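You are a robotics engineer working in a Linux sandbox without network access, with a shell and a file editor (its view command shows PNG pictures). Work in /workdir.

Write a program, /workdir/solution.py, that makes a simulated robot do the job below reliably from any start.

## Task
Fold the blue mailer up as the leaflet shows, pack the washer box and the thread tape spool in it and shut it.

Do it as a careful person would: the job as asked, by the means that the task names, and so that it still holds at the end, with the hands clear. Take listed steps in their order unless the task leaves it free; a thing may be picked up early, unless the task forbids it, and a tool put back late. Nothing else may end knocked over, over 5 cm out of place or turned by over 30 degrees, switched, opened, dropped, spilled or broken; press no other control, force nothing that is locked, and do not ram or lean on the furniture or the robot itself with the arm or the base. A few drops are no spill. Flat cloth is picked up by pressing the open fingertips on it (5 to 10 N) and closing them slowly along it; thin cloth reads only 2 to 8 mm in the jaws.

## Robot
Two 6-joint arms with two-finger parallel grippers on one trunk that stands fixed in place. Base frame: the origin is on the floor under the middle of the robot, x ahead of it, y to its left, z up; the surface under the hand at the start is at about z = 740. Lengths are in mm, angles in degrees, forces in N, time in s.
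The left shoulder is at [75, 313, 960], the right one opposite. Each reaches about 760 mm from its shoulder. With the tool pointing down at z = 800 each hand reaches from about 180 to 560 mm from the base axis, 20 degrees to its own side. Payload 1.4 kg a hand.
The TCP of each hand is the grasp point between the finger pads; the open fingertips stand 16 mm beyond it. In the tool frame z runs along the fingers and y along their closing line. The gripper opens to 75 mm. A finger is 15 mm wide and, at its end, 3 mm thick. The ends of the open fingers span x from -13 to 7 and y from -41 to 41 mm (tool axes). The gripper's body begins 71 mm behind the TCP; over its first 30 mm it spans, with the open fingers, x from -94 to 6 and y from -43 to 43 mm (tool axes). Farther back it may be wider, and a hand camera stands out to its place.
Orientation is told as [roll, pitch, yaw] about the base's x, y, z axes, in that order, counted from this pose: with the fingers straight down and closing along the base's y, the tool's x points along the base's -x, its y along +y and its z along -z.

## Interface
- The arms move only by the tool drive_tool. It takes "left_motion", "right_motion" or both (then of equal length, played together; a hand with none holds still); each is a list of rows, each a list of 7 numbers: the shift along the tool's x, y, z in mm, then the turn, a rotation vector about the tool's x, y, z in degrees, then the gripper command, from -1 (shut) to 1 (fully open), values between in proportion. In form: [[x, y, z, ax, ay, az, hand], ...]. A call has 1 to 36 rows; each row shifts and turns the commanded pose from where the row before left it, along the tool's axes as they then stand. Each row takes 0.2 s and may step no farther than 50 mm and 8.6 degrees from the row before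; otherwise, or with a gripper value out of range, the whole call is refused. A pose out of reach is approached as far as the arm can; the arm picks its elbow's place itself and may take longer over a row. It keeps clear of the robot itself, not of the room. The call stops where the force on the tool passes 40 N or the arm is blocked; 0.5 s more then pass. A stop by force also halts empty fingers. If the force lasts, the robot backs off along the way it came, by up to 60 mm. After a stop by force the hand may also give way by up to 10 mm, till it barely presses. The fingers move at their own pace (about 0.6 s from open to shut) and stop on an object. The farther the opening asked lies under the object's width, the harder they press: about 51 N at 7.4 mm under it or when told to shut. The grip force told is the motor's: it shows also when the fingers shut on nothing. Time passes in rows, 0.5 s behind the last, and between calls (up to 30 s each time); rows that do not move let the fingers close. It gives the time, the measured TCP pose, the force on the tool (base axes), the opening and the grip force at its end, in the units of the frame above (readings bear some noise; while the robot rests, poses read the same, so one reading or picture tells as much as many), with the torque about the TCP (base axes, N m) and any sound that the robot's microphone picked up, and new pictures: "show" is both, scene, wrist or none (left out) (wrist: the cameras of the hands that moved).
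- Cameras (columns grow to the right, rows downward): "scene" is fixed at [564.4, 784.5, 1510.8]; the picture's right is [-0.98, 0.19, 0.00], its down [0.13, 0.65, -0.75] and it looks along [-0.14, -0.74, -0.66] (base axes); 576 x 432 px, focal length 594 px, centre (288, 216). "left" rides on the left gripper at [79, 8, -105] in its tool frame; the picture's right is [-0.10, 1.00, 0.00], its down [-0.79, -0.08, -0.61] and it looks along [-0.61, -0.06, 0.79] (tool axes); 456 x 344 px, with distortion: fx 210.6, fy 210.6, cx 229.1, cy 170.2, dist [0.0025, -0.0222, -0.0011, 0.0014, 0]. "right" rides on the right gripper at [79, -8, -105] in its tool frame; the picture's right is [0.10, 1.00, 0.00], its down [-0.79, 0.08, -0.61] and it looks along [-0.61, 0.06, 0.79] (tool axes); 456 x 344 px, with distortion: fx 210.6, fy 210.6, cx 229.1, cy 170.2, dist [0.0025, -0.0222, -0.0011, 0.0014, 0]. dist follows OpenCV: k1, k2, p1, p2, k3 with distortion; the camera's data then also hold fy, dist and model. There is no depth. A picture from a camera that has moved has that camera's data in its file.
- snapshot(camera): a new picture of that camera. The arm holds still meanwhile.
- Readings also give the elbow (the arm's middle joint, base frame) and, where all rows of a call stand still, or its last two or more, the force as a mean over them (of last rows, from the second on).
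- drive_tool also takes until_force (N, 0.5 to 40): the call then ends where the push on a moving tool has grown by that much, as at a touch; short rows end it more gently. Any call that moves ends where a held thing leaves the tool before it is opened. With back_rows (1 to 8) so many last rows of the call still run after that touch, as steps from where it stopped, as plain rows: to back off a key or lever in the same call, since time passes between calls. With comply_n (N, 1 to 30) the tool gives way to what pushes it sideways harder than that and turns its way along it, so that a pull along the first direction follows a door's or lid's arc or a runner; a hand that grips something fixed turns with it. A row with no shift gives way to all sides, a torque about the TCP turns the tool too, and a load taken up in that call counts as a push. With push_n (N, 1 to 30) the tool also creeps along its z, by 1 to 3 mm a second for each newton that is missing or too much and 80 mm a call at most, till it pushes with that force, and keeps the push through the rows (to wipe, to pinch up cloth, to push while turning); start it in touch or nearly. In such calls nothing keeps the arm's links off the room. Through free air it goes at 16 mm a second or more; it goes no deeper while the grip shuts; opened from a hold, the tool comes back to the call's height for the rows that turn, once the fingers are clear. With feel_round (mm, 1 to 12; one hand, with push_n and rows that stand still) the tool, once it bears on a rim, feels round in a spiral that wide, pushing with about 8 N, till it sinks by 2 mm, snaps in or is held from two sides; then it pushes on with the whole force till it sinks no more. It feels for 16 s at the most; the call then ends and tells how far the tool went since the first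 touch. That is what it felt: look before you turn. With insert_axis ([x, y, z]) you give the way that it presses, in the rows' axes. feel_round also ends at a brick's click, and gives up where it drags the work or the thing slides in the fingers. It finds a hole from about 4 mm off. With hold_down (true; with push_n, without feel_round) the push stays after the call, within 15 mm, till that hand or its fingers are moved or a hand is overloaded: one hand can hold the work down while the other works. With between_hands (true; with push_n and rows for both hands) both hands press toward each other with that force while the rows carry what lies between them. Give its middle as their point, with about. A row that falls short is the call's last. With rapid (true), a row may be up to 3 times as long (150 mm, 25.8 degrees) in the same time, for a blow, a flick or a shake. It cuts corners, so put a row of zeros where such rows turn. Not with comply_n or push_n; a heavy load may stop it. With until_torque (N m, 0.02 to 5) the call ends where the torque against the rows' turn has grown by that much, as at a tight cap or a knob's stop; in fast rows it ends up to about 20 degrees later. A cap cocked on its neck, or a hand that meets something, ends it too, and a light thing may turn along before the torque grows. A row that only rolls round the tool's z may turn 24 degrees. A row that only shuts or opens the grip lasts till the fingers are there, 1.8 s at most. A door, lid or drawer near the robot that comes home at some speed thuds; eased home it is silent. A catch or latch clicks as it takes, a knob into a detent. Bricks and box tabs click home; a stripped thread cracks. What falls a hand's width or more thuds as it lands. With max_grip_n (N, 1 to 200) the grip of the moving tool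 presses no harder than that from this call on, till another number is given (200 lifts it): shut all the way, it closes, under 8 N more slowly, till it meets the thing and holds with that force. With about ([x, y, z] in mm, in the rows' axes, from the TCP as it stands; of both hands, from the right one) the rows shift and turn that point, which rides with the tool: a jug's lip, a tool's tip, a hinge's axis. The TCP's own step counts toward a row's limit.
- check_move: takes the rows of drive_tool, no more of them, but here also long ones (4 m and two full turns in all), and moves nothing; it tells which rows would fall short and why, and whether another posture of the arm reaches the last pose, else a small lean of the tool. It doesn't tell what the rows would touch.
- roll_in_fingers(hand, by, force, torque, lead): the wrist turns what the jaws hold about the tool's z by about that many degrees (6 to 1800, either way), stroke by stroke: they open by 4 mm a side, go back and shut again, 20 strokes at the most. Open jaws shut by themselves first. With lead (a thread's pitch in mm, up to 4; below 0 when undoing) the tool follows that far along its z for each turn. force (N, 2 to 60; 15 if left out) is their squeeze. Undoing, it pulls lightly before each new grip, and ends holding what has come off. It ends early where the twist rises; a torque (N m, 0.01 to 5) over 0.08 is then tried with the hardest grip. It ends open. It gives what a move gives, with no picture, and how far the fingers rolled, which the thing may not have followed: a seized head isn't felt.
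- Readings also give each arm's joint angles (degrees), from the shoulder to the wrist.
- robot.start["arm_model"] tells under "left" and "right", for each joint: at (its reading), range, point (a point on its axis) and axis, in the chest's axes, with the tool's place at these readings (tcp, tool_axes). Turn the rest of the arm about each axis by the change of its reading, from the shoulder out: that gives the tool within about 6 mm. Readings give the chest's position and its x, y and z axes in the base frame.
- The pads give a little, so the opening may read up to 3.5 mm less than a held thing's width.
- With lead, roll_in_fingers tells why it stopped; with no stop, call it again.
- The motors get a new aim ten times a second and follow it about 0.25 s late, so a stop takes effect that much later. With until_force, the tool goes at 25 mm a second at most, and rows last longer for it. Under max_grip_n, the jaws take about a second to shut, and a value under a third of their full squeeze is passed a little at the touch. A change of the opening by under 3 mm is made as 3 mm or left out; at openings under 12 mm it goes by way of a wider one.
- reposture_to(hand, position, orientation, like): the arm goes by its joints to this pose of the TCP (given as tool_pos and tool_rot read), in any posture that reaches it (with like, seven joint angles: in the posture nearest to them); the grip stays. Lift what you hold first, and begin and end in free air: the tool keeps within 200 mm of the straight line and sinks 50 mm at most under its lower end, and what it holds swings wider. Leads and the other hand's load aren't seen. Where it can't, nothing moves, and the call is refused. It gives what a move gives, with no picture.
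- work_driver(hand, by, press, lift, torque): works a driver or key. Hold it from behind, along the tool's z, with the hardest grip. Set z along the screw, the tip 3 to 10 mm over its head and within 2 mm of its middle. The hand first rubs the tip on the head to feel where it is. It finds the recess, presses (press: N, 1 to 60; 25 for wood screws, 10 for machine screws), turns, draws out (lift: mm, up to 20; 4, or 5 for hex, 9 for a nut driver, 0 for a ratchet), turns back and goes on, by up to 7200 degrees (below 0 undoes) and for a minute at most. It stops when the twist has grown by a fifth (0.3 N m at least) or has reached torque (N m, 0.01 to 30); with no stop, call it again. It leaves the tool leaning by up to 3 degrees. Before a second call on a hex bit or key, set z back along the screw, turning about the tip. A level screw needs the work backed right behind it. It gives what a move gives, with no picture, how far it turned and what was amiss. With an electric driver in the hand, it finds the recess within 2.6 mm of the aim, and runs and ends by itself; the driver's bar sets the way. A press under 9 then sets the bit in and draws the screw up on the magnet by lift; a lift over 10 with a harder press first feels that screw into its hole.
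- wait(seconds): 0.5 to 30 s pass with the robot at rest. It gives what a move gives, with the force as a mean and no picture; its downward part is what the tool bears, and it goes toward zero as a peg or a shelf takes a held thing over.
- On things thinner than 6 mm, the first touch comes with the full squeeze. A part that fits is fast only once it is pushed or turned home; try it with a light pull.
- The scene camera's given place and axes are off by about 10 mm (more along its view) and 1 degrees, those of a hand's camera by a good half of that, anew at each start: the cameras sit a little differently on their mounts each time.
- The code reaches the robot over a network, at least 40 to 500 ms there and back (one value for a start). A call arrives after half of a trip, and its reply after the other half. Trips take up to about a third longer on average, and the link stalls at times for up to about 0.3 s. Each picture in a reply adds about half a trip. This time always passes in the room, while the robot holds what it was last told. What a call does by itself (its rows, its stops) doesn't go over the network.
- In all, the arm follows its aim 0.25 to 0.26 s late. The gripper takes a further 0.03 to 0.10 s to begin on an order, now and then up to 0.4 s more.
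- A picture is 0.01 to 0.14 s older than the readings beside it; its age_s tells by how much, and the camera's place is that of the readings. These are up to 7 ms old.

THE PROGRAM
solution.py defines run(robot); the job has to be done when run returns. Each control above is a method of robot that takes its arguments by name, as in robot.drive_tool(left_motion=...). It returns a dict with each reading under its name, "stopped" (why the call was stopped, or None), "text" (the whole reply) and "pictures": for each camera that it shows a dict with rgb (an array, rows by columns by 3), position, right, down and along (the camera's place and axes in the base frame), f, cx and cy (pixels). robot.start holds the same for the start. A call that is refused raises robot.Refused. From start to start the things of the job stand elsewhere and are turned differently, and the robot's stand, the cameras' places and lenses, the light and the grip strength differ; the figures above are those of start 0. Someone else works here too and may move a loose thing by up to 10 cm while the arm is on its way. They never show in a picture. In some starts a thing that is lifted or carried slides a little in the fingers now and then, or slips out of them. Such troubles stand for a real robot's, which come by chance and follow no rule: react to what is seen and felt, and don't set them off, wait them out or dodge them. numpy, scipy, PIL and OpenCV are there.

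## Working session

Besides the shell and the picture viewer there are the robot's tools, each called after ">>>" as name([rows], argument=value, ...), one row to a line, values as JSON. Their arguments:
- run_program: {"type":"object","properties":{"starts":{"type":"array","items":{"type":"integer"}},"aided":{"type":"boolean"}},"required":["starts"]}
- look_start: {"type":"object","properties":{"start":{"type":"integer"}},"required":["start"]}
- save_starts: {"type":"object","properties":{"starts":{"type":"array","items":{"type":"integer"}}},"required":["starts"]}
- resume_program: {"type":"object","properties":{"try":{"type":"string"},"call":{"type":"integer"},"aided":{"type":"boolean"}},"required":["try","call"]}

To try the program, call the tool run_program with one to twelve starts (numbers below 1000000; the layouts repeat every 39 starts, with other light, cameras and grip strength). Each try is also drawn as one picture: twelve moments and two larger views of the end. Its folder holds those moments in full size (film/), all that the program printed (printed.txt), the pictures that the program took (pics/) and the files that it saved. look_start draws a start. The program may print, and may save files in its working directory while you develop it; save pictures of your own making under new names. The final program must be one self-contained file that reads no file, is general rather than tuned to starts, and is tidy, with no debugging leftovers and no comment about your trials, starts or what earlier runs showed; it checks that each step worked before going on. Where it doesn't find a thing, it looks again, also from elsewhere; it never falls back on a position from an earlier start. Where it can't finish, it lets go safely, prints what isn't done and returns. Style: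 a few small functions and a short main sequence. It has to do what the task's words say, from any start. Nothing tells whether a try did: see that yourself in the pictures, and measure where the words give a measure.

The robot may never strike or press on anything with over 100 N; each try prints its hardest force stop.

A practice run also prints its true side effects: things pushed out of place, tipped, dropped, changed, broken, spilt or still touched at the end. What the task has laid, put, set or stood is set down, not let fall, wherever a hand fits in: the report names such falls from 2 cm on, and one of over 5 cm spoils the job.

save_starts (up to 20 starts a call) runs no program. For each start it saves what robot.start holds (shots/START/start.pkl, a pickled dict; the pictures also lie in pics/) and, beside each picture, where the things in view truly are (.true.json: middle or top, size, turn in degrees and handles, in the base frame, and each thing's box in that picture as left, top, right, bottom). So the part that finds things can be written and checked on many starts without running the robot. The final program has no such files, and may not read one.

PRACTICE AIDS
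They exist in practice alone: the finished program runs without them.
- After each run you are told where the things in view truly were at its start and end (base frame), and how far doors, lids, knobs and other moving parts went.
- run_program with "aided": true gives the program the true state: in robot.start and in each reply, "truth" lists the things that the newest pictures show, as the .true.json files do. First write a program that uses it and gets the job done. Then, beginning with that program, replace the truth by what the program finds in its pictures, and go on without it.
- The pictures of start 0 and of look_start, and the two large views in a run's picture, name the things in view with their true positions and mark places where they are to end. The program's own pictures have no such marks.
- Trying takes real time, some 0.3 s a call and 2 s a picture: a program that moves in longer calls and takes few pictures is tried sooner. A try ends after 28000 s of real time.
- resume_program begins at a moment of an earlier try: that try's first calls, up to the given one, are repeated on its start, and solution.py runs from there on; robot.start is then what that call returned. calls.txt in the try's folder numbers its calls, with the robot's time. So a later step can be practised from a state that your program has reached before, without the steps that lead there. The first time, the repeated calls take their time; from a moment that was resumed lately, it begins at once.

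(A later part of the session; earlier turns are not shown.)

```bash
cd /workdir/src; cat core.py model.py cell.py
```

```text
import re
from contextlib import suppress
from copy import copy
from functools import cached_property
from itertools import product

import cv2
import numpy as np
from numpy.linalg import inv, norm
from scipy.spatial.transform import Rotation

TABLE = 740.0
UP = np.array([0, 0, 1.0])


# ---------------------------------------------------------------- geometry

def sin(degrees):
    return np.sin(np.radians(degrees))


def cos(degrees):
    return np.cos(np.radians(degrees))


def unit(v):
    return np.asarray(v, float) / norm(v)


def turn(axis, degrees):
    return cv2.Rodrigues(np.radians(degrees) * np.asarray(axis, float))[0]


def rotvec(R):
    return Rotation.from_matrix(R).as_rotvec(degrees=True)


def frame(R=np.eye(3), p=(0, 0, 0)):
    T = np.eye(4)
    T[:3, :3], T[:3, 3] = R, p
    return T


def twist(v):
    """The frame shifted by v[:3] (mm) and turned by the rotation vector v[3:] (degrees)."""
    return frame(turn(v[3:], 1), v[:3])


def hinge(point, axis, degrees):
    """The turn about an axis through this point."""
    R = turn(axis, degrees)
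    return frame(R, point - R @ point)


def flat(x, y, yaw):
    """A frame that lies on the table."""
    return frame(turn(UP, yaw), [x, y, TABLE])


def place(T):
    """x, y and yaw of a frame."""
    return np.array([T[0, 3], T[1, 3], np.degrees(np.arctan2(T[1, 0], T[0, 0]))])


def apply(T, points):
    return np.asarray(points, float) @ T[:3, :3].T + T[:3, 3]


def tilted(angle):
    """The direction that leans from the vertical toward x by this angle."""
    return np.array([sin(angle), 0, cos(angle)])


def pointing(z, x):
    """The orientation with the fingers along z and the camera's side toward x."""
    z = unit(z)
    x = unit(x - z * np.dot(x, z))
    return np.c_[x, np.cross(z, x), z]


# ---------------------------------------------------------------- arms
# A side, of the robot or of the mailer, is 1 (right) or -1 (left).

NAME = {1: "right", -1: "left"}
JOINT_RANGE = np.array([[-148, 173], [-88, 118], [2, 175], [-88, 88], [2, 178], [-118, 118]], float)
JOINT_STIFFNESS = np.radians([80, 80, 80, 10, 10, 10]) * 1000      # N mm per degree
JOINT_LAG = np.array([.2, .65, .6, .3, .3, .35])                   # degrees that friction holds a joint back
TIP = frame(p=[0, 0, 16])                                          # the fingertips' frame in the tool's


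def shoulder(side):
    return np.array([60, -300 * side, 960.])


def forward(side, q):
    """The fingertip frame at the joint angles q, and its Jacobian (mm and radians per radian)."""
    chain = (([0, 0, side], q[0], [20, 0, 0]), ([0, 1, 0], q[1], [0, 0, 264]),
             ([0, 1, 0], q[2] - 90, [245, 0, 60]), ([0, 1, 0], q[3], [74, 0, 0]),
             ([0, 0, -side], q[4] - 90, [0, 0, 0]), ([side, 0, 0], q[5], [182.3, 0, -44]))
    R, p, axes, points = np.eye(3), shoulder(side), [], []
    for axis, angle, link in chain:
        axes.append(R @ axis)
        points.append(p)
        R = R @ turn(axis, angle)
        p = p + R @ link
    return frame(R @ [[0, 0, 1], [0, 1, 0], [-1, 0, 0]], p), np.c_[np.cross(axes, p - np.array(points)), axes].T


def inverse(side, T, stretch=1):
    """The joint angles that put the fingertip frame at T, or near it if the elbow's cosine would exceed stretch."""
    w, fore = apply(T, [-44, 0, -182.3]) - shoulder(side), np.hypot(245, 60)
    heading = np.degrees(np.arctan2(w[1], w[0]))
    R = turn(UP, -heading) @ T[:3, :3]
    pitch = 90 - np.degrees(np.arctan2(R[0, 2], -R[2, 2]))
    swing = np.degrees(np.arcsin(R[1, 2]))
    R = (turn([0, 1, 0], pitch) @ turn(UP, swing)).T @ R
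    r, z = np.hypot(w[0], w[1]) - 20 - 74 * cos(pitch), w[2] + 74 * sin(pitch)
    bend = np.arccos(np.clip((r * r + z * z - 264 ** 2 - fore ** 2) / (2 * 264 * fore), -1, stretch))
    lean = np.degrees(np.arctan2(r, z) - np.arctan2(fore * np.sin(bend), 264 + fore * np.cos(bend)))
    elbow = np.degrees(bend + np.arctan2(60, 245))
    return np.array([side * heading, lean, elbow, pitch - lean - elbow + 90, 90 - side * swing,
                     side * np.degrees(np.arctan2(R[2, 1], R[1, 1]))])


FINGER = np.array([[0, 2, 8, 16, 26, 36, 46, 56, 87],              # from the tip: distance, thickness, width
                   [3, 3.4, 4.5, 5.9, 7.6, 11.6, 15.8, 20, 27], [10, 12, 18, 26, 35, 43, 52, 60, 78]]).T


def finger_parts(gap):
    """The fingers as convex sets of points in the fingertip frame."""
    sections = np.array([[[6, gap / 2, -d], [6, gap / 2 + thick, -d], [6 - wide, gap / 2 + d / 22, -d]]
                         for d, thick, wide in FINGER])
    return [sections[i:i + 2].reshape(-1, 3) * [1, s, 1] for i in range(len(FINGER) - 1) for s in (1, -1)]


BLOCKS = np.array([[[-94, -43, -117], [6, 43, -87]], [[-76, -30, -240], [-12, 30, -117]],      # palm, wrist, camera,
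                   [[60, -18, -146], [100, 18, -110]], [[-20, -44, -16], [6, 44, 0]],          # open fingers
                   [[-45, -53, -46], [6, 53, -16]], [[-72, -60, -87], [6, 60, -46]]])
HAND = [np.array(list(product(*np.linspace(low, high, 3).T))) for low, high in BLOCKS[:3]]


def outside(points, low, high):
    """How far the nearest of these points lies outside a block."""
    return norm(points - np.clip(points, low, high), axis=1).min()


def leeway(side, T):
    """How many degrees, or their like, the arm keeps at T from its joints' ends, a stretched elbow and the trunk."""
    q, trunk = inverse(side, T), outside(apply(T, np.vstack(HAND)), [-90, -430, 815], [150, 430, 895])
    return min(*(q - JOINT_RANGE[:, 0]), *(JOINT_RANGE[:, 1] - q), (q[2] - 22) / 2, (trunk - 40) / 2)


def clearance(T, points):
    """How far the open hand at T keeps from these points."""
    return min(outside(apply(inv(T), points), *block) for block in BLOCKS)


def camera_frame(picture):
    return frame(np.c_[picture["right"], picture["down"], picture["along"]], picture["position"])


class Aim:
    """Where the fingertips are to be, how far open, and the force and torque (N mm) that they are to exert."""

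    def __init__(self, pose, gap, load=np.zeros(6), pace=30):
        self.pose, self.gap, self.load, self.pace = pose, gap, load, pace

    def shifted(self, by, pace=35):
        return Aim(frame(p=by) @ self.pose, self.gap, pace=pace)

    def backed(self, distance, pace=35):
        return self.shifted(-distance * self.pose[:3, 2], pace)

    def opened(self, gap):
        return Aim(self.pose, gap, pace=self.pace)


def aim(F, point, wrist, camera, gap=0, other=None, force=(0, 0, 0), torque=(0, 0, 0), pace=20):
    """An aim told in the frame F, which may be mirrored, by the directions in which wrist and camera lie.
    The point is between the fingertips or, given the direction of the other finger, at one of them."""
    A = F[:3, :3]
    R, point = pointing(-A @ wrist, A @ camera), apply(F, point)
    if other is not None:
        point = point + R[:, 1] * np.sign(R[:, 1] @ A @ other) * gap / 2
    return Aim(frame(R, point), gap, np.r_[A @ force, np.linalg.det(A) * A @ torque], pace)


class Arm:
    """Turns aims into rows, making up for the joints' misreading, friction and softness."""

    def __init__(self, side, reply):
        self.side, self.name, self.errors, self.lead, self.cast = side, NAME[side], np.zeros(15), np.zeros(6), .31
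        self.read(reply)
        self.restart(min(self.opening, 75))
        self.mount = self.told_mount = inv(self.reading) @ camera_frame(reply["pictures"][self.name])

    def read(self, reply):
        R = Rotation.from_euler("xyz", reply[self.name + "_tool_rot"], degrees=True).as_matrix()
        self.reading = frame(R @ np.diag([-1, 1, -1]), reply[self.name + "_tool_pos"]) @ TIP
        self.q, self.opening = inverse(self.side, self.reading), reply[self.name + "_opening"]

    def restart(self, gap, lead=0):
        """Goes on from where the arm is, which is commanded to be so far ahead."""
        self.command, self.wanted, self.aim = forward(self.side, self.q + lead)[0], self.q, Aim(self.pose(), gap)

    def stand(self):
        """How the whole arm truly stands off its place."""
        return frame(p=shoulder(self.side)) @ twist(self.errors[6:12]) @ frame(p=-shoulder(self.side))

    def pose(self, q=None):
        return self.stand() @ forward(self.side, (self.q if q is None else q) + self.errors[:6])[0]

    def joints(self, pose):
        q = inverse(self.side, inv(self.stand()) @ pose, cos(10)) - self.errors[:6]
        return np.clip(q, *(JOINT_RANGE + [1, -1]).T)

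    def count(self, aim):
        """How many rows the way to this aim takes."""
        way = inv(self.pose(self.wanted)) @ aim.pose
        turned = max(norm(rotvec(way[:3, :3])), *abs(self.joints(aim.pose) - self.wanted)[4:])
        return int(max(norm(way[:3, 3]) / aim.pace, turned / min(7, aim.pace / 2),
                       norm(aim.load[:3] - self.aim.load[:3]) / 3)) + 1

    def rows(self, aim, count):
        rows, ends = [], (np.r_[self.wanted, self.aim.load, self.aim.gap], np.r_[self.joints(aim.pose), aim.load, aim.gap])
        for q, load, gap in (np.split(v, [6, 12]) for v in np.linspace(*ends, count + 1)[1:]):
            self.lead = np.clip(self.lead + 4 * (q - self.wanted), -JOINT_LAG, JOINT_LAG)
            strain = forward(self.side, q)[1].T @ load / JOINT_STIFFNESS
            step = TIP @ inv(self.command) @ forward(self.side, q + self.lead + strain)[0] @ inv(TIP)
            step = np.r_[step[:3, 3], rotvec(step[:3, :3])]
            step /= max(1, norm(step[:3]) / 49, norm(step[3:]) / 8.5)
            self.command, self.wanted = self.command @ inv(TIP) @ twist(step) @ TIP, q
            rows.append(np.r_[step, np.clip(gap / 37.5 - 1, -1, 1)].tolist())
        self.aim = aim
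        return rows


# ---------------------------------------------------------------- the mailer
# Its frame lies under the middle of the floor panel, with x to the right and y toward the lid.
# A wall is 1 (back) or -1 (front).

THICK = 3.0
WALL = {1: "back", -1: "front"}


def mirrored(points):
    return [(-x, y) for x, y in points[::-1]]


def build_panels():
    """name -> (parent, point on the crease, crease axis, outline), in the flat blank's frame."""
    across = {
        "floor": (None, 0, [(88.2, -53.9), (88.2, 53.9)]),
        "front": ("floor", -53.9, [(0.1, -100.9), (5.5, -102.4), (9.5, -106.4), (11, -111.9), (85, -111.9),
                                   (85, -53.9)]),
        "back": ("floor", 53.9, [(85, 53.9), (85, 111.9)]),
        "lid": ("back", 111.9, [(77, 111.9), (77, 216.6)]),
        "flap": ("lid", 216.6, [(73, 216.6), (73, 244), (71, 254), (65.4, 262.4), (57, 268), (47, 270)]),
    }
    ear = [(85, 57.5), (131, 57.5), (134.6, 61), (134.6, 94), (110, 108), (85, 110)]
    sides = {
        "outer": ("floor", 88.2, [(88.2, -54.5), (146.2, -54.5), (146.2, 54.5), (88.2, 54.5)]),
        "top": ("outer", 146.2, [(146.2, -51), (153.2, -51), (153.2, 51), (146.2, 51)]),
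        "inner": ("top", 153.2, [(153.2, -51), (208, -48), (208, 48), (153.2, 51)]),
        "front ear": ("front", 85, [(x, -y) for x, y in ear[::-1]]),
        "back ear": ("back", 85, ear),
        "wing": ("lid", 77, [(77, 114), (87, 117), (97, 123), (108, 133), (118, 146), (126, 160), (126, 193),
                             (77, 210)]),
    }
    panels = {name: (parent, (0, y), (np.sign(y), 0), half + mirrored(half))
              for name, (parent, y, half) in across.items()}
    for side in NAME:
        for name, (parent, x, outline) in sides.items():
            panels[named(side, name)] = (named(side, parent) if parent in sides else parent, (side * x, 0),
                                         (0, -side), outline if side > 0 else mirrored(outline))
    return panels


def named(side, part):
    return f"{NAME[side]} {part}"


def panel_at(points):
    """Which panel, counted from 1, lies at these points of the flat blank."""
    i = np.clip(np.nan_to_num(points[..., :2]) * 2 + 600, 0, 1199).round().astype(int)
    return LAYOUT[i[..., 1], i[..., 0]]


def build_rims():
    """The panels' outlines in short pieces: each piece's panel, its two ends and its outward normal."""
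    layout, pieces = np.zeros((1200, 1200), np.uint8), []
    for index, (*_, outline) in enumerate(PANELS.values()):
        corners = np.c_[outline, np.zeros(len(outline))]
        cv2.fillPoly(layout, [np.int32(corners[:, :2] * 2 + 600.5)], index + 1)
        for a, b in zip(corners, np.roll(corners, -1, 0)):
            line = np.linspace(a, b, int(norm(b - a) / 9) + 2)
            pieces += [(index, p, q, np.cross(unit(b - a), UP)) for p, q in zip(line, line[1:])]
    return layout, *map(np.array, zip(*pieces))


PANELS = build_panels()
LAYOUT, RIM_PANEL, RIM_START, RIM_END, RIM_NORMAL = build_rims()
RIM_CORNERS = np.stack([RIM_START, RIM_END, RIM_END + THICK * UP, RIM_START + THICK * UP], 1)
RIM_IS_CUT = panel_at((RIM_START + RIM_END) / 2 + RIM_NORMAL) == 0


def panel_frames(angles):
    """Where each panel's flat coordinates lie in the mailer's frame, at these crease angles."""
    frames = {None: np.eye(4)}
    for name, (parent, point, axis, _) in PANELS.items():
        frames[name] = frames[parent] @ hinge([*point, THICK / 2], [*axis, 0], angles.get(name, 0))
    return np.array([frames[name] for name in PANELS])


# ---------------------------------------------------------------- the robot at work

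class Trouble(Exception):
    """A step has gone wrong."""


def check(condition, otherwise):
    if not condition:
        raise Trouble(otherwise)


def sided(box, side):
    """The mailer's frame, mirrored so that x points to this side."""
    return box @ np.diag([side, 1, 1, 1])


def home(box, side):
    """Where a hand waits beside the mailer, and sees all of it."""
    return aim(sided(box, side), [190, -50, 150], [.62, -.2, .75], [0, -1, 0], 75, pace=40)


class Cell:
    """The robot, and what it knows of the table and the things on it."""

    def __init__(self, robot):
        self.robot, self.arms = robot, {side: Arm(side, robot.start) for side in NAME}
        self.angles, self.goods, self.sights, self.lays, self.clicks = dict.fromkeys(PANELS, 0), {}, [], [], 0
        self.box = self.table = self.bench = self.edge_pose = self.holder = self.grip = self.held = None

    def take_in(self, reply):
        self.clicks += str(reply.get("heard")).count("click")
        for arm in self.arms.values():
            arm.read(reply)
        if self.holder:
            self.box = flat(*place(self.arms[self.holder].pose() @ self.grip))

    def play(self, legs, options):
        """Drives the arms along legs, each an aim for either or both, and gives those that a stop has left over."""
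        rows, owners, held = {side: [] for side in legs[0]}, [], {side: arm.aim for side, arm in self.arms.items()}
        for index, leg in enumerate(legs):
            owners += [index] * max(self.arms[side].count(each) for side, each in leg.items())
            for side, each in leg.items():
                rows[side] += self.arms[side].rows(each, owners.count(index))
        for first in range(0, len(owners), 36):
            motions = {NAME[side] + "_motion": each[first:first + 36] for side, each in rows.items()}
            reply = self.robot.drive_tool(**motions, **options)
            self.take_in(reply)
            stop = reply["stopped"] and reply["text"]
            if stop or any("out of reach" in key for key in reply):
                row = re.search(r"stopped in row (\d+)", stop or "")
                legs = legs[owners[min(first + (int(row[1]) - 1 if row else 36), len(owners) - 1)]:]
                for side, arm in self.arms.items():
                    arm.restart(legs[0].get(side, held[side]).gap)
                check(not stop or "left the tool" in stop, reply["stopped"])
                return [{**held, **leg} for leg in legs]
        return []

    def move(self, ways, **options):
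        """Takes the hands through their lists of aims, in step with each other."""
        count = max(map(len, ways.values()))
        legs = [{side: way[min(i, len(way) - 1)] for side, way in ways.items()} for i in range(count)]
        for _ in range(3):
            legs, options = self.play(legs, options), {}
            if not legs:
                return
        check(all(norm(self.arms[side].pose()[:3, 3] - each.pose[:3, 3]) < 25 for side, each in legs[-1].items()),
              "a hand can't get to its place")

    def go(self, side, *aims, **options):
        self.move({side: aims}, **options)

    def rest(self, ways):
        """Takes the hands along these ways to their waiting places."""
        self.move({side: [*way, home(self.bench, side)] for side, way in ways.items()})
        for side in ways:
            self.arms[side].restart(75, self.arms[side].lead)

    def wait(self, seconds):
        self.take_in(self.robot.wait(seconds=seconds))

    def hold(self, side):
        """From now on the mailer goes with this hand, or with none."""
        self.holder = side
        if side:
            self.grip, self.held = inv(self.arms[side].pose()) @ self.box, self.arms[side].aim

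    def work(self, *aims):
        """Moves the free hand while the holding one bears up against its push."""
        def braced(each):
            point, level = each.pose[:3, 3], each.load[:3] * [1, 1, 0]
            _, back, up = apply(inv(self.box), point)
            lever = self.box[:3, 1] * (back - 54) * (up > 80)
            torque = np.cross(point - self.held.pose[:3, 3], level) + np.cross(lever, each.load[:3] - level)
            return Aim(self.held.pose, self.held.gap, self.held.load - np.r_[level, torque], each.pace)
        self.move({-self.holder: aims, self.holder: [braced(each) for each in aims]})

    def view(self, side):
        return View(self.arms[side], self.arms[-side], self.robot.snapshot(camera=NAME[side])["pictures"][NAME[side]])

    def tour(self, F, stations):
        """Both hands' views from these stations, each a point and the directions of wrist and camera."""
        views = []
        for station in stations:
            self.move({side: [aim(F @ np.diag([side, 1, 1, 1]), *station, 75, pace=45)] for side in NAME})
            views += [self.view(side) for side in NAME]
        return views

    def see_blank(self, views):
        """Finds the flat blank in these views, and learns the arms' errors from all that has been seen of it."""
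        pose = search_mailer(views, self.box, {}, ())[0]
        self.sights.append([sight(view, pose) for view in views])
        self.lays = calibrate(self.arms, self.sights, self.lays + [pose])
        self.box, self.table = self.lays[-1], Table([view for view, *_ in self.sights[0]], self.lays[0])

    def look(self, *guesses):
        """Finds the mailer and its angles with the free hands' cameras, given likely angles of the worked creases."""
        views, worked = [self.view(side) for side in NAME if side != self.holder], guesses[0] if guesses else {}
        found = [search_mailer(views, self.box, {**self.angles, **guess}, worked) for guess in guesses or [{}]]
        pose, angles, _ = min(found, key=lambda each: each[2])
        doubts = {crease: 15 if crease in worked else 3 for crease in PANELS if crease != "floor"}
        self.box, self.angles = fit_mailer(views, pose, angles, doubts)
        self.hold(self.holder)
        return views
```

```bash
cd /workdir/src; cat vision.py; cat dev.py x1.py
```

```text
# ---------------------------------------------------------------- vision

def shrunk(image, factor):
    return cv2.resize(image, None, fx=1 / factor, fy=1 / factor, interpolation=cv2.INTER_AREA)


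def grown(mask, by):
    disc = cv2.getStructuringElement(cv2.MORPH_ELLIPSE, (2 * by + 1, 2 * by + 1))
    return cv2.dilate(np.uint8(mask), disc) > 0


class View:
    """A hand's picture, rid of distortion."""

    def __init__(self, arm, other, picture):
        self.arm, self.gap, self.other = arm, arm.opening, copy(other)
        self.q = inverse(arm.side, camera_frame(picture) @ inv(arm.told_mount))
        self.K = np.array([[picture["f"], 0, picture["cx"]], [0, picture["fy"], picture["cy"]], [0, 0, 1]])
        self.rgb = cv2.undistort(picture["rgb"], self.K, np.array(picture["dist"]))

    @cached_property
    def known(self):
        """The pixels that neither a hand nor the dark robot covers."""
        to_camera = inv(self.pose()) @ self.other.pose()
        hands = [apply(inv(self.arm.mount), part) for part in finger_parts(self.gap) + HAND[:1]]
        hands += [apply(to_camera, part) for part in finger_parts(self.other.opening) + HAND]
        dark = (self.rgb.max(2) < 60) & (self.tint(2, 0) < self.arm.cast - .25)
        hidden = (self.paint(hands) > 0) | (cv2.blur(np.float32(dark), (5, 5)) > .7) | ~self.rgb.any(2)
        return np.float32(~grown(hidden, 4))

    @cached_property
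    def blue(self):
        return self.matte(self.tint(2, 0) > self.arm.cast - .18)

    def tint(self, a, b):
        """By what share one colour channel outweighs another."""
        rgb = cv2.GaussianBlur(np.float32(self.rgb), (0, 0), .6)
        return (rgb[..., a] - rgb[..., b]) / (rgb[..., a] + rgb[..., b] + 6)

    def matte(self, mask):
        """The mask with soft edges, where the colour is a mixture of the colours on either side."""
        def around(core):
            core = np.float32(core)[..., None]
            return cv2.GaussianBlur(rgb * core, (0, 0), 1.5) / (cv2.GaussianBlur(core, (0, 0), 1.5)[..., None] + 1e-9)
        rgb = np.float32(self.rgb)
        inner, outer = around(mask), around(~grown(mask, 1) | ~mask & ~grown(~grown(mask, 1), 2))
        share = ((rgb - outer) * (inner - outer)).sum(2) / (((inner - outer) ** 2).sum(2) + 1)
        return np.float32(np.where(grown(mask, 2) & grown(~mask, 1), np.clip(share, 0, 1), mask))

    def pose(self):
        return self.arm.pose(self.q) @ frame(turn(self.arm.errors[12:], 1)) @ self.arm.mount

    def pixels(self, points, zoom=1):
        """Where points in the camera's frame show."""
        rays = points[..., :2] / np.maximum(points[..., 2:], 8)
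        return (rays * self.K.diagonal()[:2] + self.K[:2, 2] + .5) * zoom - .5

    def canvas(self, zoom):
        return np.zeros(np.int32(np.array(self.rgb.shape[:2]) * zoom), np.uint8)

    def paint(self, solids, zoom=1):
        """The silhouette of convex sets of points in the camera's frame."""
        image = self.canvas(zoom)
        for solid in solids:
            if solid[:, 2].max() > 8:
                cv2.fillPoly(image, [cv2.convexHull(np.int32(self.pixels(solid, zoom) * 16))], 255, shift=4)
        return image

    def paint_mailer(self, frames, zoom=1):
        """Where panels, placed in the camera's frame, would show blue: on their faces, but not on cut edges."""
        own = frames[RIM_PANEL]
        corners = RIM_CORNERS @ own[:, :3, :3].transpose(0, 2, 1) + own[:, None, :3, 3]
        pixels, image = np.int32(self.pixels(corners, zoom) * 16), self.canvas(zoom)
        middles, back = corners.mean(1), inv(frames)
        for index, height in enumerate(back[:, 2, 3]):
            cv2.fillPoly(image, [pixels[RIM_PANEL == index, 3 if height > THICK / 2 else 0]], 255, shift=4)
        cuts = np.flatnonzero(RIM_IS_CUT & (np.einsum("nij,nj,ni->n", own[:, :3, :3], RIM_NORMAL, middles) < 0))
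        rays, eye = middles[cuts] @ back[:, :3, :3].transpose(0, 2, 1), back[:, None, :3, 3]
        reach, panels = (THICK / 2 - eye[..., 2]) / (rays[..., 2] + 1e-9), np.arange(len(frames))[:, None]
        hides = (reach > 0) & (reach < .99) & (panel_at(eye + reach[..., None] * rays) == panels + 1)
        cv2.fillPoly(image, pixels[cuts[~(hides & (panels != RIM_PANEL[cuts])).any(0)]], 0, shift=4)
        return image

    def point_at(self, pixel, height):
        """The point at this height over the table that shows at this pixel."""
        camera = self.pose()
        ray = camera[:3, :3] @ inv(self.K) @ [*pixel, 1]
        return camera[:3, 3] + ray * (TABLE + height - camera[2, 3]) / min(ray[2], -.01)

    def from_above(self, image, height=0):
        """An image of this view as it maps onto the table's grid."""
        points = apply(inv(self.pose()), GRID + height * UP)
        mapped = cv2.remap(np.float32(image), np.float32(self.pixels(points)), None, cv2.INTER_LINEAR)
        return mapped * (points[..., 2] > 8)


def align(scenes, spread, step, blurs):
    """The parameters, expected within spread of zero, with which painted images match seen ones best, and the
    information that the images give on them. A scene is a seen image, where it is known, a function that paints
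    it and the parameters that this takes. A step moves the painted edges by about a pixel."""
    v, prior = np.zeros(len(spread)), np.diag(np.power(spread, -2.))
    for blur in blurs:
        information, pull = np.zeros_like(prior), -prior @ v
        for seen, known, paint, used in scenes:
            def painted(change=0):
                return shrunk(paint((v + change)[used], 4 / blur), 4) * weight / 255

            def soft(image):
                return cv2.GaussianBlur(image, (0, 0), 1).ravel()
            weight = shrunk(known, blur)
            miss = soft(shrunk(seen * known, blur) - painted())
            J = np.array([soft(painted(h) - painted(-h)) / h.sum() / 2 for h in np.diag(step)[used] * blur / 2])
            weighted = J * .5 * min(blur, 3) ** 3 / (1 + (miss / .35) ** 2) ** 2
            information[np.ix_(used, used)] += weighted @ J.T
            pull[used] += weighted @ miss
        v = v + np.linalg.solve(information + prior, pull)
    return v, information


def find_mount(views):
    """Where the camera truly sits on the hand, from the open fingers, which are dark in all these views."""
    view, light = views[0], np.float32(np.max([v.rgb.max(2) for v in views], 0))
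    parts, mount = finger_parts(view.gap)[:-2], view.arm.mount
    around, within = (f(cv2.blur(light, (2, 2)), np.ones((7, 7))) for f in (cv2.dilate, cv2.erode))
    dark = np.where(around - within > 60, np.clip((around - light) / (around - within + 1), 0, 1), light < 110)
    known = grown(view.paint([apply(inv(mount), part) for part in parts[:-4]]), 22)
    known[int(len(known) * .62):] = False

    def paint(v, zoom):
        return view.paint([apply(inv(mount @ twist(v)), part) for part in parts], zoom)
    v, _ = align([(np.float32(dark), np.float32(known), paint, range(6))], [5, 5, 5, .5, .5, .5],
                 [.7, .7, 1.5, .3, .3, .8], (8, 8, 8, 4, 4, 2, 2, 1, 1, 1))
    return mount @ twist(v)


def search_mailer(views, pose, likely, creases):
    """The mailer's rough pose, the rough angles of these creases and their mismatch, by ever smaller trials.
    It takes a clearly better match to bring a crease far from its likely angle."""
    scenes, angles = [(view, inv(view.pose()), shrunk(view.blue, 2), shrunk(view.known, 2)) for view in views], likely

    def mismatch(pose, angles):
        frames, doubt = pose @ panel_frames(angles), sum(min(abs(angles[c] - likely[c]) / 130, .3) for c in creases)
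        return (1 + doubt) * np.mean([(known * (seen - view.paint_mailer(to_camera @ frames, .5) / 255) ** 2).sum()
                                      for view, to_camera, seen, known in scenes])
    moves = np.vstack([np.zeros(3), np.eye(3), -np.eye(3)])
    for step in [40] * 5 + [20] * 5 + [10] * 4 + [5] * 3:
        poses = [pose @ twist(step * np.array([x, y, 0, 0, 0, yaw / 3])) for x, y, yaw in moves]
        pose = min(poses, key=lambda each: mismatch(each, angles) + step * (each is not poses[0]))
    for step, crease in product((40, 20, 10), creases):
        tries = [{**angles, crease: np.clip(angles[crease] + d * step, 0, 135)} for d in (0, -2, -1, 1, 2)]
        angles = min(tries, key=lambda each: mismatch(pose, each))
    return pose, angles, mismatch(pose, angles)


def agreement(view, painted, seen):
    """The share of the painted and the nearby seen pixels that coincide."""
    painted = painted > 127
    return (view.known * seen * painted).sum() / ((view.known * np.maximum(seen, painted) * grown(painted, 10)).sum() + 20)


def fit_mailer(views, pose, angles, doubts):
    """The mailer's pose on the table and its crease angles, of which those in doubts may be off by so much."""
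    n = 3 + len(doubts)

    def state(v):
        return pose @ twist([*v[:2], 0, 0, 0, v[2]]), {**angles, **{c: angles[c] + d for c, d in zip(doubts, v[3:])}}

    def scene(index, view):
        def paint(v, zoom):
            placed, bent = state(v)
            return view.paint_mailer(twist(v[n:]) @ to_camera @ placed @ panel_frames(bent), zoom)
        to_camera = inv(view.pose())
        return view.blue, view.known, paint, np.r_[:n, n + 6 * index:n + 6 * index + 6]
    v, _ = align([scene(*each) for each in enumerate(views)],
                 [30, 30, 12, *doubts.values()] + [1, 1, 1, .25, .25, .25] * len(views),
                 [1.5, 1.5, .7] + [2] * len(doubts) + [1.5, 1.5, 3, .3, .3, .7] * len(views), (8, 8, 8, 4, 4, 2, 2, 1))
    return state(v)


def sight(view, pose):
    """The view, the flat blank's frame as the camera sees it, and the weight of that."""
    seen, frames = inv(view.pose()) @ pose, panel_frames({})
    scene = view.blue, view.known, lambda v, zoom: view.paint_mailer(seen @ twist(v) @ frames, zoom), range(6)
    v, information = align([scene], [20, 20, 10, 2.5, 2.5, 4], [1.2, 1.2, 1.5, .6, .6, .5], (8, 8, 8, 8, 4, 4, 2, 2, 1, 1))
    doubt = 1.5 * inv(information + 1e-4 * np.eye(6)) + np.diag([1, 1, 1, .2, .2, .2]) ** 2
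    return view, seen @ twist(v), np.linalg.cholesky(inv(doubt)).T


ERROR_SPREAD = np.array([.4, 1, 1, 2, .8, 2.5, 3, 3, 3, .3, .7, .2, .3, .3, .3])      # joints, stand, camera's turn


def calibrate(arms, groups, poses):
    """Sets the arms' errors so that the sights of each group agree on where the blank lay, and gives these poses."""
    def misses(v):
        arms[1].errors, arms[-1].errors = v[:15], v[15:30]
        offs = [(inv(view.pose() @ seen) @ flat(*lay), weight)
                for group, lay in zip(groups, v[30:].reshape(-1, 3)) for view, seen, weight in group]
        return np.ravel([weight @ np.r_[off[:3, 3], rotvec(off[:3, :3])] for off, weight in offs])
    v = np.concatenate([arms[1].errors, arms[-1].errors, *map(place, poses)])
    prior, miss = np.diag([*ERROR_SPREAD ** -2] * 2 + [1e-6] * (len(v) - 30)), misses(v)
    J = np.array([misses(v + h) - miss for h in np.eye(len(v)) / 10]) * 10
    for usual in (3000, 300, 100, 30, 20, 20, 20):
        weighted = J / np.repeat(1 + ((miss.reshape(-1, 6) ** 2).sum(1) / usual) ** 2, 6)
        v = v - np.linalg.solve(weighted @ J.T + prior, weighted @ miss + prior @ v)
        miss = misses(v)
    return [flat(*lay) for lay in v[30:].reshape(-1, 3)]


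# ---------------------------------------------------------------- the table, as a grid of cells

CELL = 4
GRID = np.dstack([*np.mgrid[60:860:CELL, -640:760:CELL], np.full((200, 350), TABLE)])


def mosaic(views, images, height=0):
    """The mean of these views' images on the table's grid, and where any of them knows the table."""
    weights = [v.from_above(v.known, height) / norm(GRID - v.pose()[:3, 3], axis=2) ** 4 for v in views]
    total = sum(weights)
    return sum(w * v.from_above(i, height) for w, v, i in zip(weights, views, images)) / (total + 1e-20), total > 0


def footprint(pose):
    """The cells that the flat blank covers at this pose."""
    return panel_at(apply(inv(pose), GRID)) > 0


def find_blank(views):
    """The rough pose of the flat blank, by its outline in the views' blue, or None."""
    blue, known = mosaic(views, [v.blue for v in views])
    around = np.dstack([*np.mgrid[-280:281:CELL, -280:281:CELL], np.zeros((141, 141))])
    best = (0, None)
    for yaw in range(-180, 180, 4):
        shape = np.float32(panel_at(around @ turn(UP, yaw)) > 0)
        score = cv2.filter2D(np.float32((2 * blue - 1) * known), -1, shape / shape.sum(), borderType=0)
        best = max(best, (score.max(), flat(*GRID.reshape(-1, 3)[score.argmax(), :2], yaw)), key=lambda b: b[0])
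    return best[1] if best[0] > .35 else None


def wood(view, ring):
    """How much each pixel looks like the table's top in this ring of cells, which is yellower than the floor."""
    _, green, blue = cv2.split(cv2.blur(np.float32(view.rgb), (3, 3)))
    yellow, tint = green - blue, view.tint(1, 2)
    seen = ring & (view.from_above(view.known) > .9) & (view.from_above(yellow) > 15)
    if seen.sum() < 400:
        return None
    level, hue = (np.percentile(view.from_above(image)[seen], 65) for image in (yellow, tint))
    return np.clip(yellow / level * 2.5 - 1.1, 0, 1) * (tint < hue + .08)


class Table:
    """The table's near edge, and how far each cell lies from any edge or large thing."""

    def __init__(self, views, blank):
        under = grown(footprint(blank), 3)
        tops = {view: top for view in views if (top := wood(view, grown(under, 25) & ~under)) is not None}
        free = under | (mosaic(tops, tops.values())[0] > .4)
        self.room = CELL * cv2.distanceTransform(np.uint8(~grown(~grown(~grown(~free, 2), 13), 11)), cv2.DIST_L2, 5)
        for _ in range(2):
            top, known = mosaic(tops, tops.values())
            used = known & ~under & (norm(GRID - blank[:3, 3], axis=2) < 520)
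            self.inward, self.edge = max(self.edges(GRID[used], top[used]), key=lambda edge: edge[0])[1:]
            tops = {view: top for view, top in tops.items() if self.depth(view.pose()[:3, 3]) > 0} or tops

    @staticmethod
    def edges(points, top):
        """For each direction, the sharpest step from no table to table along it."""
        for heading in range(-80, 81):
            inward = np.array([cos(heading), sin(heading), 0])
            bins = np.int32(np.clip(points @ inward / CELL, 0, 150))
            sums, counts = (np.convolve(np.bincount(bins, w, 151), np.ones(5), "valid") for w in (top, None))
            steps = (sums[5:] / (counts[5:] + 60) + (counts[:-5] - sums[:-5]) / (counts[:-5] + 60))[10:120]
            yield steps.max(), inward, (steps.argmax() + 15) * CELL

    def depth(self, points):
        """How far points lie within the near edge."""
        return np.asarray(points) @ self.inward - self.edge

    def room_at(self, points):
        cells = np.round((np.asarray(points)[..., :2] - GRID[0, 0, :2]) / CELL)
        return self.room[tuple(np.int32(np.clip(cells, 0, np.array(self.room.shape) - 1)).T)]


# ---------------------------------------------------------------- the goods

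class Good:
    """A thing to pack: its outline and height, the width at which it is gripped and its place in the box."""

    def __init__(self, name, outline, height, width, slot, shows):
        self.name, self.height, self.width, self.slot, self.shows = name, height, width, slot, shows
        self.solid, self.round = np.array([(x, y, z) for x, y in outline for z in (0, height)]), len(outline) > 4


GOODS = (Good("thread tape spool", [(26 * cos(a), 26 * sin(a)) for a in range(0, 360, 15)], 16, 52, 31,
              lambda view: (view.blue > .5) & (view.tint(2, 1) > .08)),
         Good("washer box", list(product((-32.5, 32.5), (-22.5, 22.5))), 18, 45, -31,
              lambda view: (view.tint(1, 0) > .08) & (view.tint(1, 2) > 0)))


def fit_good(view, good, point, unknown):
    """How well the good's outline fits what stands out from the wood near this point, and its pose then."""
    def paint(pose, zoom=1):
        return view.paint([apply(inv(view.pose()) @ pose, good.solid)], zoom)
    poses = [flat(*point[:2], yaw) for yaw in range(0, 180, 180 if good.round else 15)]
    near, warmth = grown(paint(poses[0]), 25) & ~unknown, view.tint(0, 2)
    seen = view.matte((warmth < np.percentile(warmth[near], 75) - .11) & ~unknown)
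    pose = max(poses, key=lambda each: agreement(view, paint(each), seen))
    scene = seen, view.known * ~unknown, lambda v, zoom: paint(pose @ twist([*v[:3], 0, 0, v[3]]), zoom), range(4)
    v, _ = align([scene], [15, 15, 2, .1 if good.round else 15], [1.5, 1.5, 1.5, 3], (4, 4, 4, 2, 2, 2, 1, 1))
    pose = pose @ twist([*v[:3], 0, 0, v[3]])
    return agreement(view, paint(pose), seen), pose


def find_good(views, good, table, frames):
    """The good's pose on the table, beside the mailer whose panels lie at these frames, or None."""
    blobs = []
    for view in views:
        mailer = grown(view.paint_mailer(inv(view.pose()) @ frames), 5)
        _, _, stats, middles = cv2.connectedComponentsWithStats(np.uint8(grown(good.shows(view) * view.known * ~mailer, 2)))
        for area, middle in zip(stats[1:, 4], middles[1:]):
            point = view.point_at(middle, good.height - 4)
            if 500 < area * (norm(point - view.pose()[:3, 3]) / view.K[0, 0]) ** 2 < 9000 and table.room_at(point) > 8:
                blobs.append((area, view, point, mailer))
    for _, view, point, mailer in sorted(blobs, key=lambda blob: -blob[0])[:8]:
        fit, pose = fit_good(view, good, point, mailer)
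        if fit > .72:
            return flat(*place(pose))
    return None


# ================================================================ dev harness
import pickle, os, io, glob, time, sys, traceback
np.set_printoptions(precision=1, suppress=True, linewidth=220)
G_ = globals()
class Pk(pickle.Pickler):
    def persistent_id(s, o):
        if isinstance(o, type) and G_.get(o.__name__) is o and o.__name__ in ('Cell', 'Arm', 'Aim', 'View', 'Table'): return o.__name__
        if isinstance(o, Good): return 'good%d' % GOODS.index(o)
        if isinstance(o, Spy): return 'robot'
class Upk(pickle.Unpickler):
    def persistent_load(s, k): return GOODS[int(k[4:])] if k.startswith('good') else None if k == 'robot' else G_[k]
def dump(o, f):
    with open(f, 'wb') as h: Pk(h).dump(o)
def load(f): return Upk(open(f, 'rb')).load()
def _vs(s):
    d = {k: v for k, v in s.__dict__.items() if k not in ('known', 'blue', 'rgb')}
    if '_png' not in d: d['_png'] = s._png = cv2.imencode('.png', s.rgb)[1].tobytes()
    return d
def _vl(s, d): s.__dict__.update(d); s.rgb = cv2.imdecode(np.frombuffer(d['_png'], np.uint8), 1)
View.__getstate__, View.__setstate__ = _vs, _vl
def log(*a):
    with open('log.txt', 'a') as f: print(*a, file=f)
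def tname(n):
    n = n.replace('blue mailer ', '').replace('wall top', 'top').replace(' wall', '').replace('lid wing', 'wing')
    return 'flap' if 'flap' in n else n
def sh(n): return n.replace('right ', 'R').replace('left ', 'L').replace('front ear', 'fe').replace('back ear', 'be').replace('outer', 'o').replace('inner', 'i').replace('top', 't').replace('wing', 'w')
class Spy:
    def __init__(s, r, n=0, true=None): s.r, s.start, s.n, s.last, s.lastn, s.true, s.fresh = r, r.start, n, r.start, n, true or {}, set(); s.note(r.start)
    def note(s, rep):
        for t in rep.get('truth') or []: s.true[tname(t['name'])] = t; s.fresh.add(tname(t['name']))
    def __getattr__(s, k):
        if k == 'Refused': return s.r.Refused
        def f(**kw):
            rep = getattr(s.r, k)(**kw); s.n += 1; s.note(rep)
            if 'left_tool_pos' in rep: s.last, s.lastn = rep, s.n
            for l in rep['text'].split('\n'):
                if l and not l.startswith(('time_s', 'left_', 'right_', 'chest', 'left joints', 'right joints')) and k != 'snapshot': log('    TEXT', s.n, l[:170])
            return rep
        return f
def truth_line(c):
    T = c.robot.true
    if 'blue mailer' not in T: return ''
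    m = T['blue mailer']
    return 'true %s %s t%s ' % (m['centre'], m['yaw'], m['tilt']) + ' '.join('%s=%.0f%s' % (sh(k), T[k]['now'], '' if k in c.robot.fresh else '?') for k in PANELS if k in T and abs(T[k].get('now', 0)) > 3)
def wrap(cls, name, after=None, before=None):
    f = getattr(cls, name)
    def g(s, *a, **k):
        b = before(s, *a, **k) if before else None
        try: return f(s, *a, **k)
        finally:
            if after: after(s, b, *a, **k)
    setattr(cls, name, g)
def caller():
    f = sys._getframe(2)
    while f.f_code.co_name in ('g', 'go', 'rest', 'move', 'caller', 'moved', 'tour', 'brace'): f = f.f_back
    return '%s:%d' % (f.f_code.co_name, f.f_lineno)
def moved(c, b, ways, **k):
    M = c.box if c.box is not None else np.eye(4); out = []
    for side in ways:
        a = c.arms[side]; T, W = inv(M) @ a.pose(), inv(M) @ a.aim.pose
        out.append('%s p%s e%s o%.1f' % (a.name[0], T[:3, 3].round(), (T - W)[:3, 3], a.opening))
    log('  #%d %s t%.0f' % (c.robot.n, caller(), c.robot.last['time_s']), ' | '.join(out))
    if caller().split(':')[0] in PEEK or caller() in PEEK:
        c.robot.fresh = set()
        for side in ways: c.view(side)
        log('       ', truth_line(c))
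def viewed(f):
    def g(c, side):
        v = f(c, side); dump(v, 'v%03d.pkl' % c.robot.n); return v
    return g
def before_look(c, *a, **k):
    if not (a and isinstance(a[0], list)): c.robot.fresh = set()
    return dict(box=c.box, angles=dict(c.angles), n=c.robot.n, holder=c.holder, t=time.process_time())
def looked(c, b, *a, **k):
    log('  LOOK %d %s cpu %.1f est %s' % (c.robot.n, caller(), time.process_time() - b['t'], place(c.box)), ' '.join('%s=%.0f' % (sh(k), v) for k, v in c.angles.items() if abs(v) > 3))
    log('       ', truth_line(c))
    if not (a and isinstance(a[0], list)): dump(dict(b, end=c.robot.n, args=a, true=c.robot.true, fresh=c.robot.fresh, box2=c.box, angles2=c.angles), 'look%03d.pkl' % c.robot.n)
    else: log('        edge %.0f %.0f' % (np.degrees(np.arctan2(*c.table.inward[1::-1])), c.table.edge), 'goal', None if c.edge_pose is None else place(c.edge_pose), 'errors', c.arms[-1].errors, c.arms[1].errors)
PEEK = ()
Cell.view = viewed(Cell.view)
wrap(Cell, 'move', moved); wrap(Cell, 'look', looked, before_look); wrap(Cell, 'see_blank', looked, before_look)
def sig(r): return np.r_[r['time_s'] / 3, r['left_tool_pos'], r['right_tool_pos'], r['left_tool_rot'], r['right_tool_rot']]
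def dev_run(robot, steps, upto=None):
    first = None
    if robot.start['time_s'] > 1:
        fs = sorted(glob.glob('/workdir/runs/*/sig_*.npy'))[::-1]; f = min(fs, key=lambda f: norm(np.load(f) - sig(robot.start)).round(0))
        d = load(f.replace('sig_', 'st_').replace('.npy', '.pkl')); cell = d['cell']; cell.robot = Spy(robot, d['n'], d['true']); first = d['name']
        log('resumed', f, norm(np.load(f) - sig(robot.start)))
    else: cell = Cell(Spy(robot))
    for name, step, *args in steps:
        if first and name != first: continue
        first = None; r = cell.robot
        if r.lastn:
            key = '%03d_%s' % (r.lastn, name.replace(' ', '-')); dump(dict(cell=cell, n=r.lastn, name=name, true=r.true), 'st_%s.pkl' % key); np.save('sig_%s.npy' % key, sig(r.last))
        if name == upto: break
        log('== %s (call %d)' % (name, r.lastn))
        try: DO(cell, step, *args)
        except Exception as e:
            log('FAILED', name, traceback.format_exc(limit=-3) if not isinstance(e, Trouble) else e); print('FAILED', name, e)
            r.fresh = set(); [cell.view(s) for s in NAME]; log('       ', truth_line(cell)); break
    log('end', cell.robot.last['time_s'], 'cpu %.0f' % time.process_time())
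def DO(cell, step, *args):
    def logged(cell, *a):
        try: step(cell, *a)
        except Exception as e: log('TROUBLE', step.__name__, e); print('TROUBLE', step.__name__, e); raise
    m = attempt(cell, logged, *args)
    if m: raise m
SPLIT = ()
def splitting(f):
    def g(c, ways, **k):
        who = caller()
        if who.split(':')[0] not in SPLIT and who not in SPLIT: return f(c, ways, **k)
        for i in range(max(map(len, ways.values()))):
            f(c, {s: [w[min(i, len(w) - 1)]] for s, w in ways.items()}, **k); k = {}
            c.robot.fresh = set(); ims = [c.robot.snapshot(camera='scene')['pictures']['scene']['rgb']] + [c.robot.snapshot(camera=NAME[s])['pictures'][NAME[s]]['rgb'] for s in (-1, 1)]
            cv2.imwrite('s%03d.png' % (c.robot.n - 3), np.hstack([cv2.resize(i, (576, 432)) for i in ims])[..., ::-1]); log('       ', truth_line(c))
    return g
Cell.move = splitting(Cell.move)
NAMES='survey clearS clearW slide measure swing front back earRF earRB earLF earLB sideL sideR packS packW wingR flap wingL shut'.split()
STEPS=[(n,*s[1:]) for n,s in zip(NAMES,STEPS)]+[('end',None)]
PEEK=('put','seat_tabs')
def run(robot): dev_run(robot,STEPS,'end')
```

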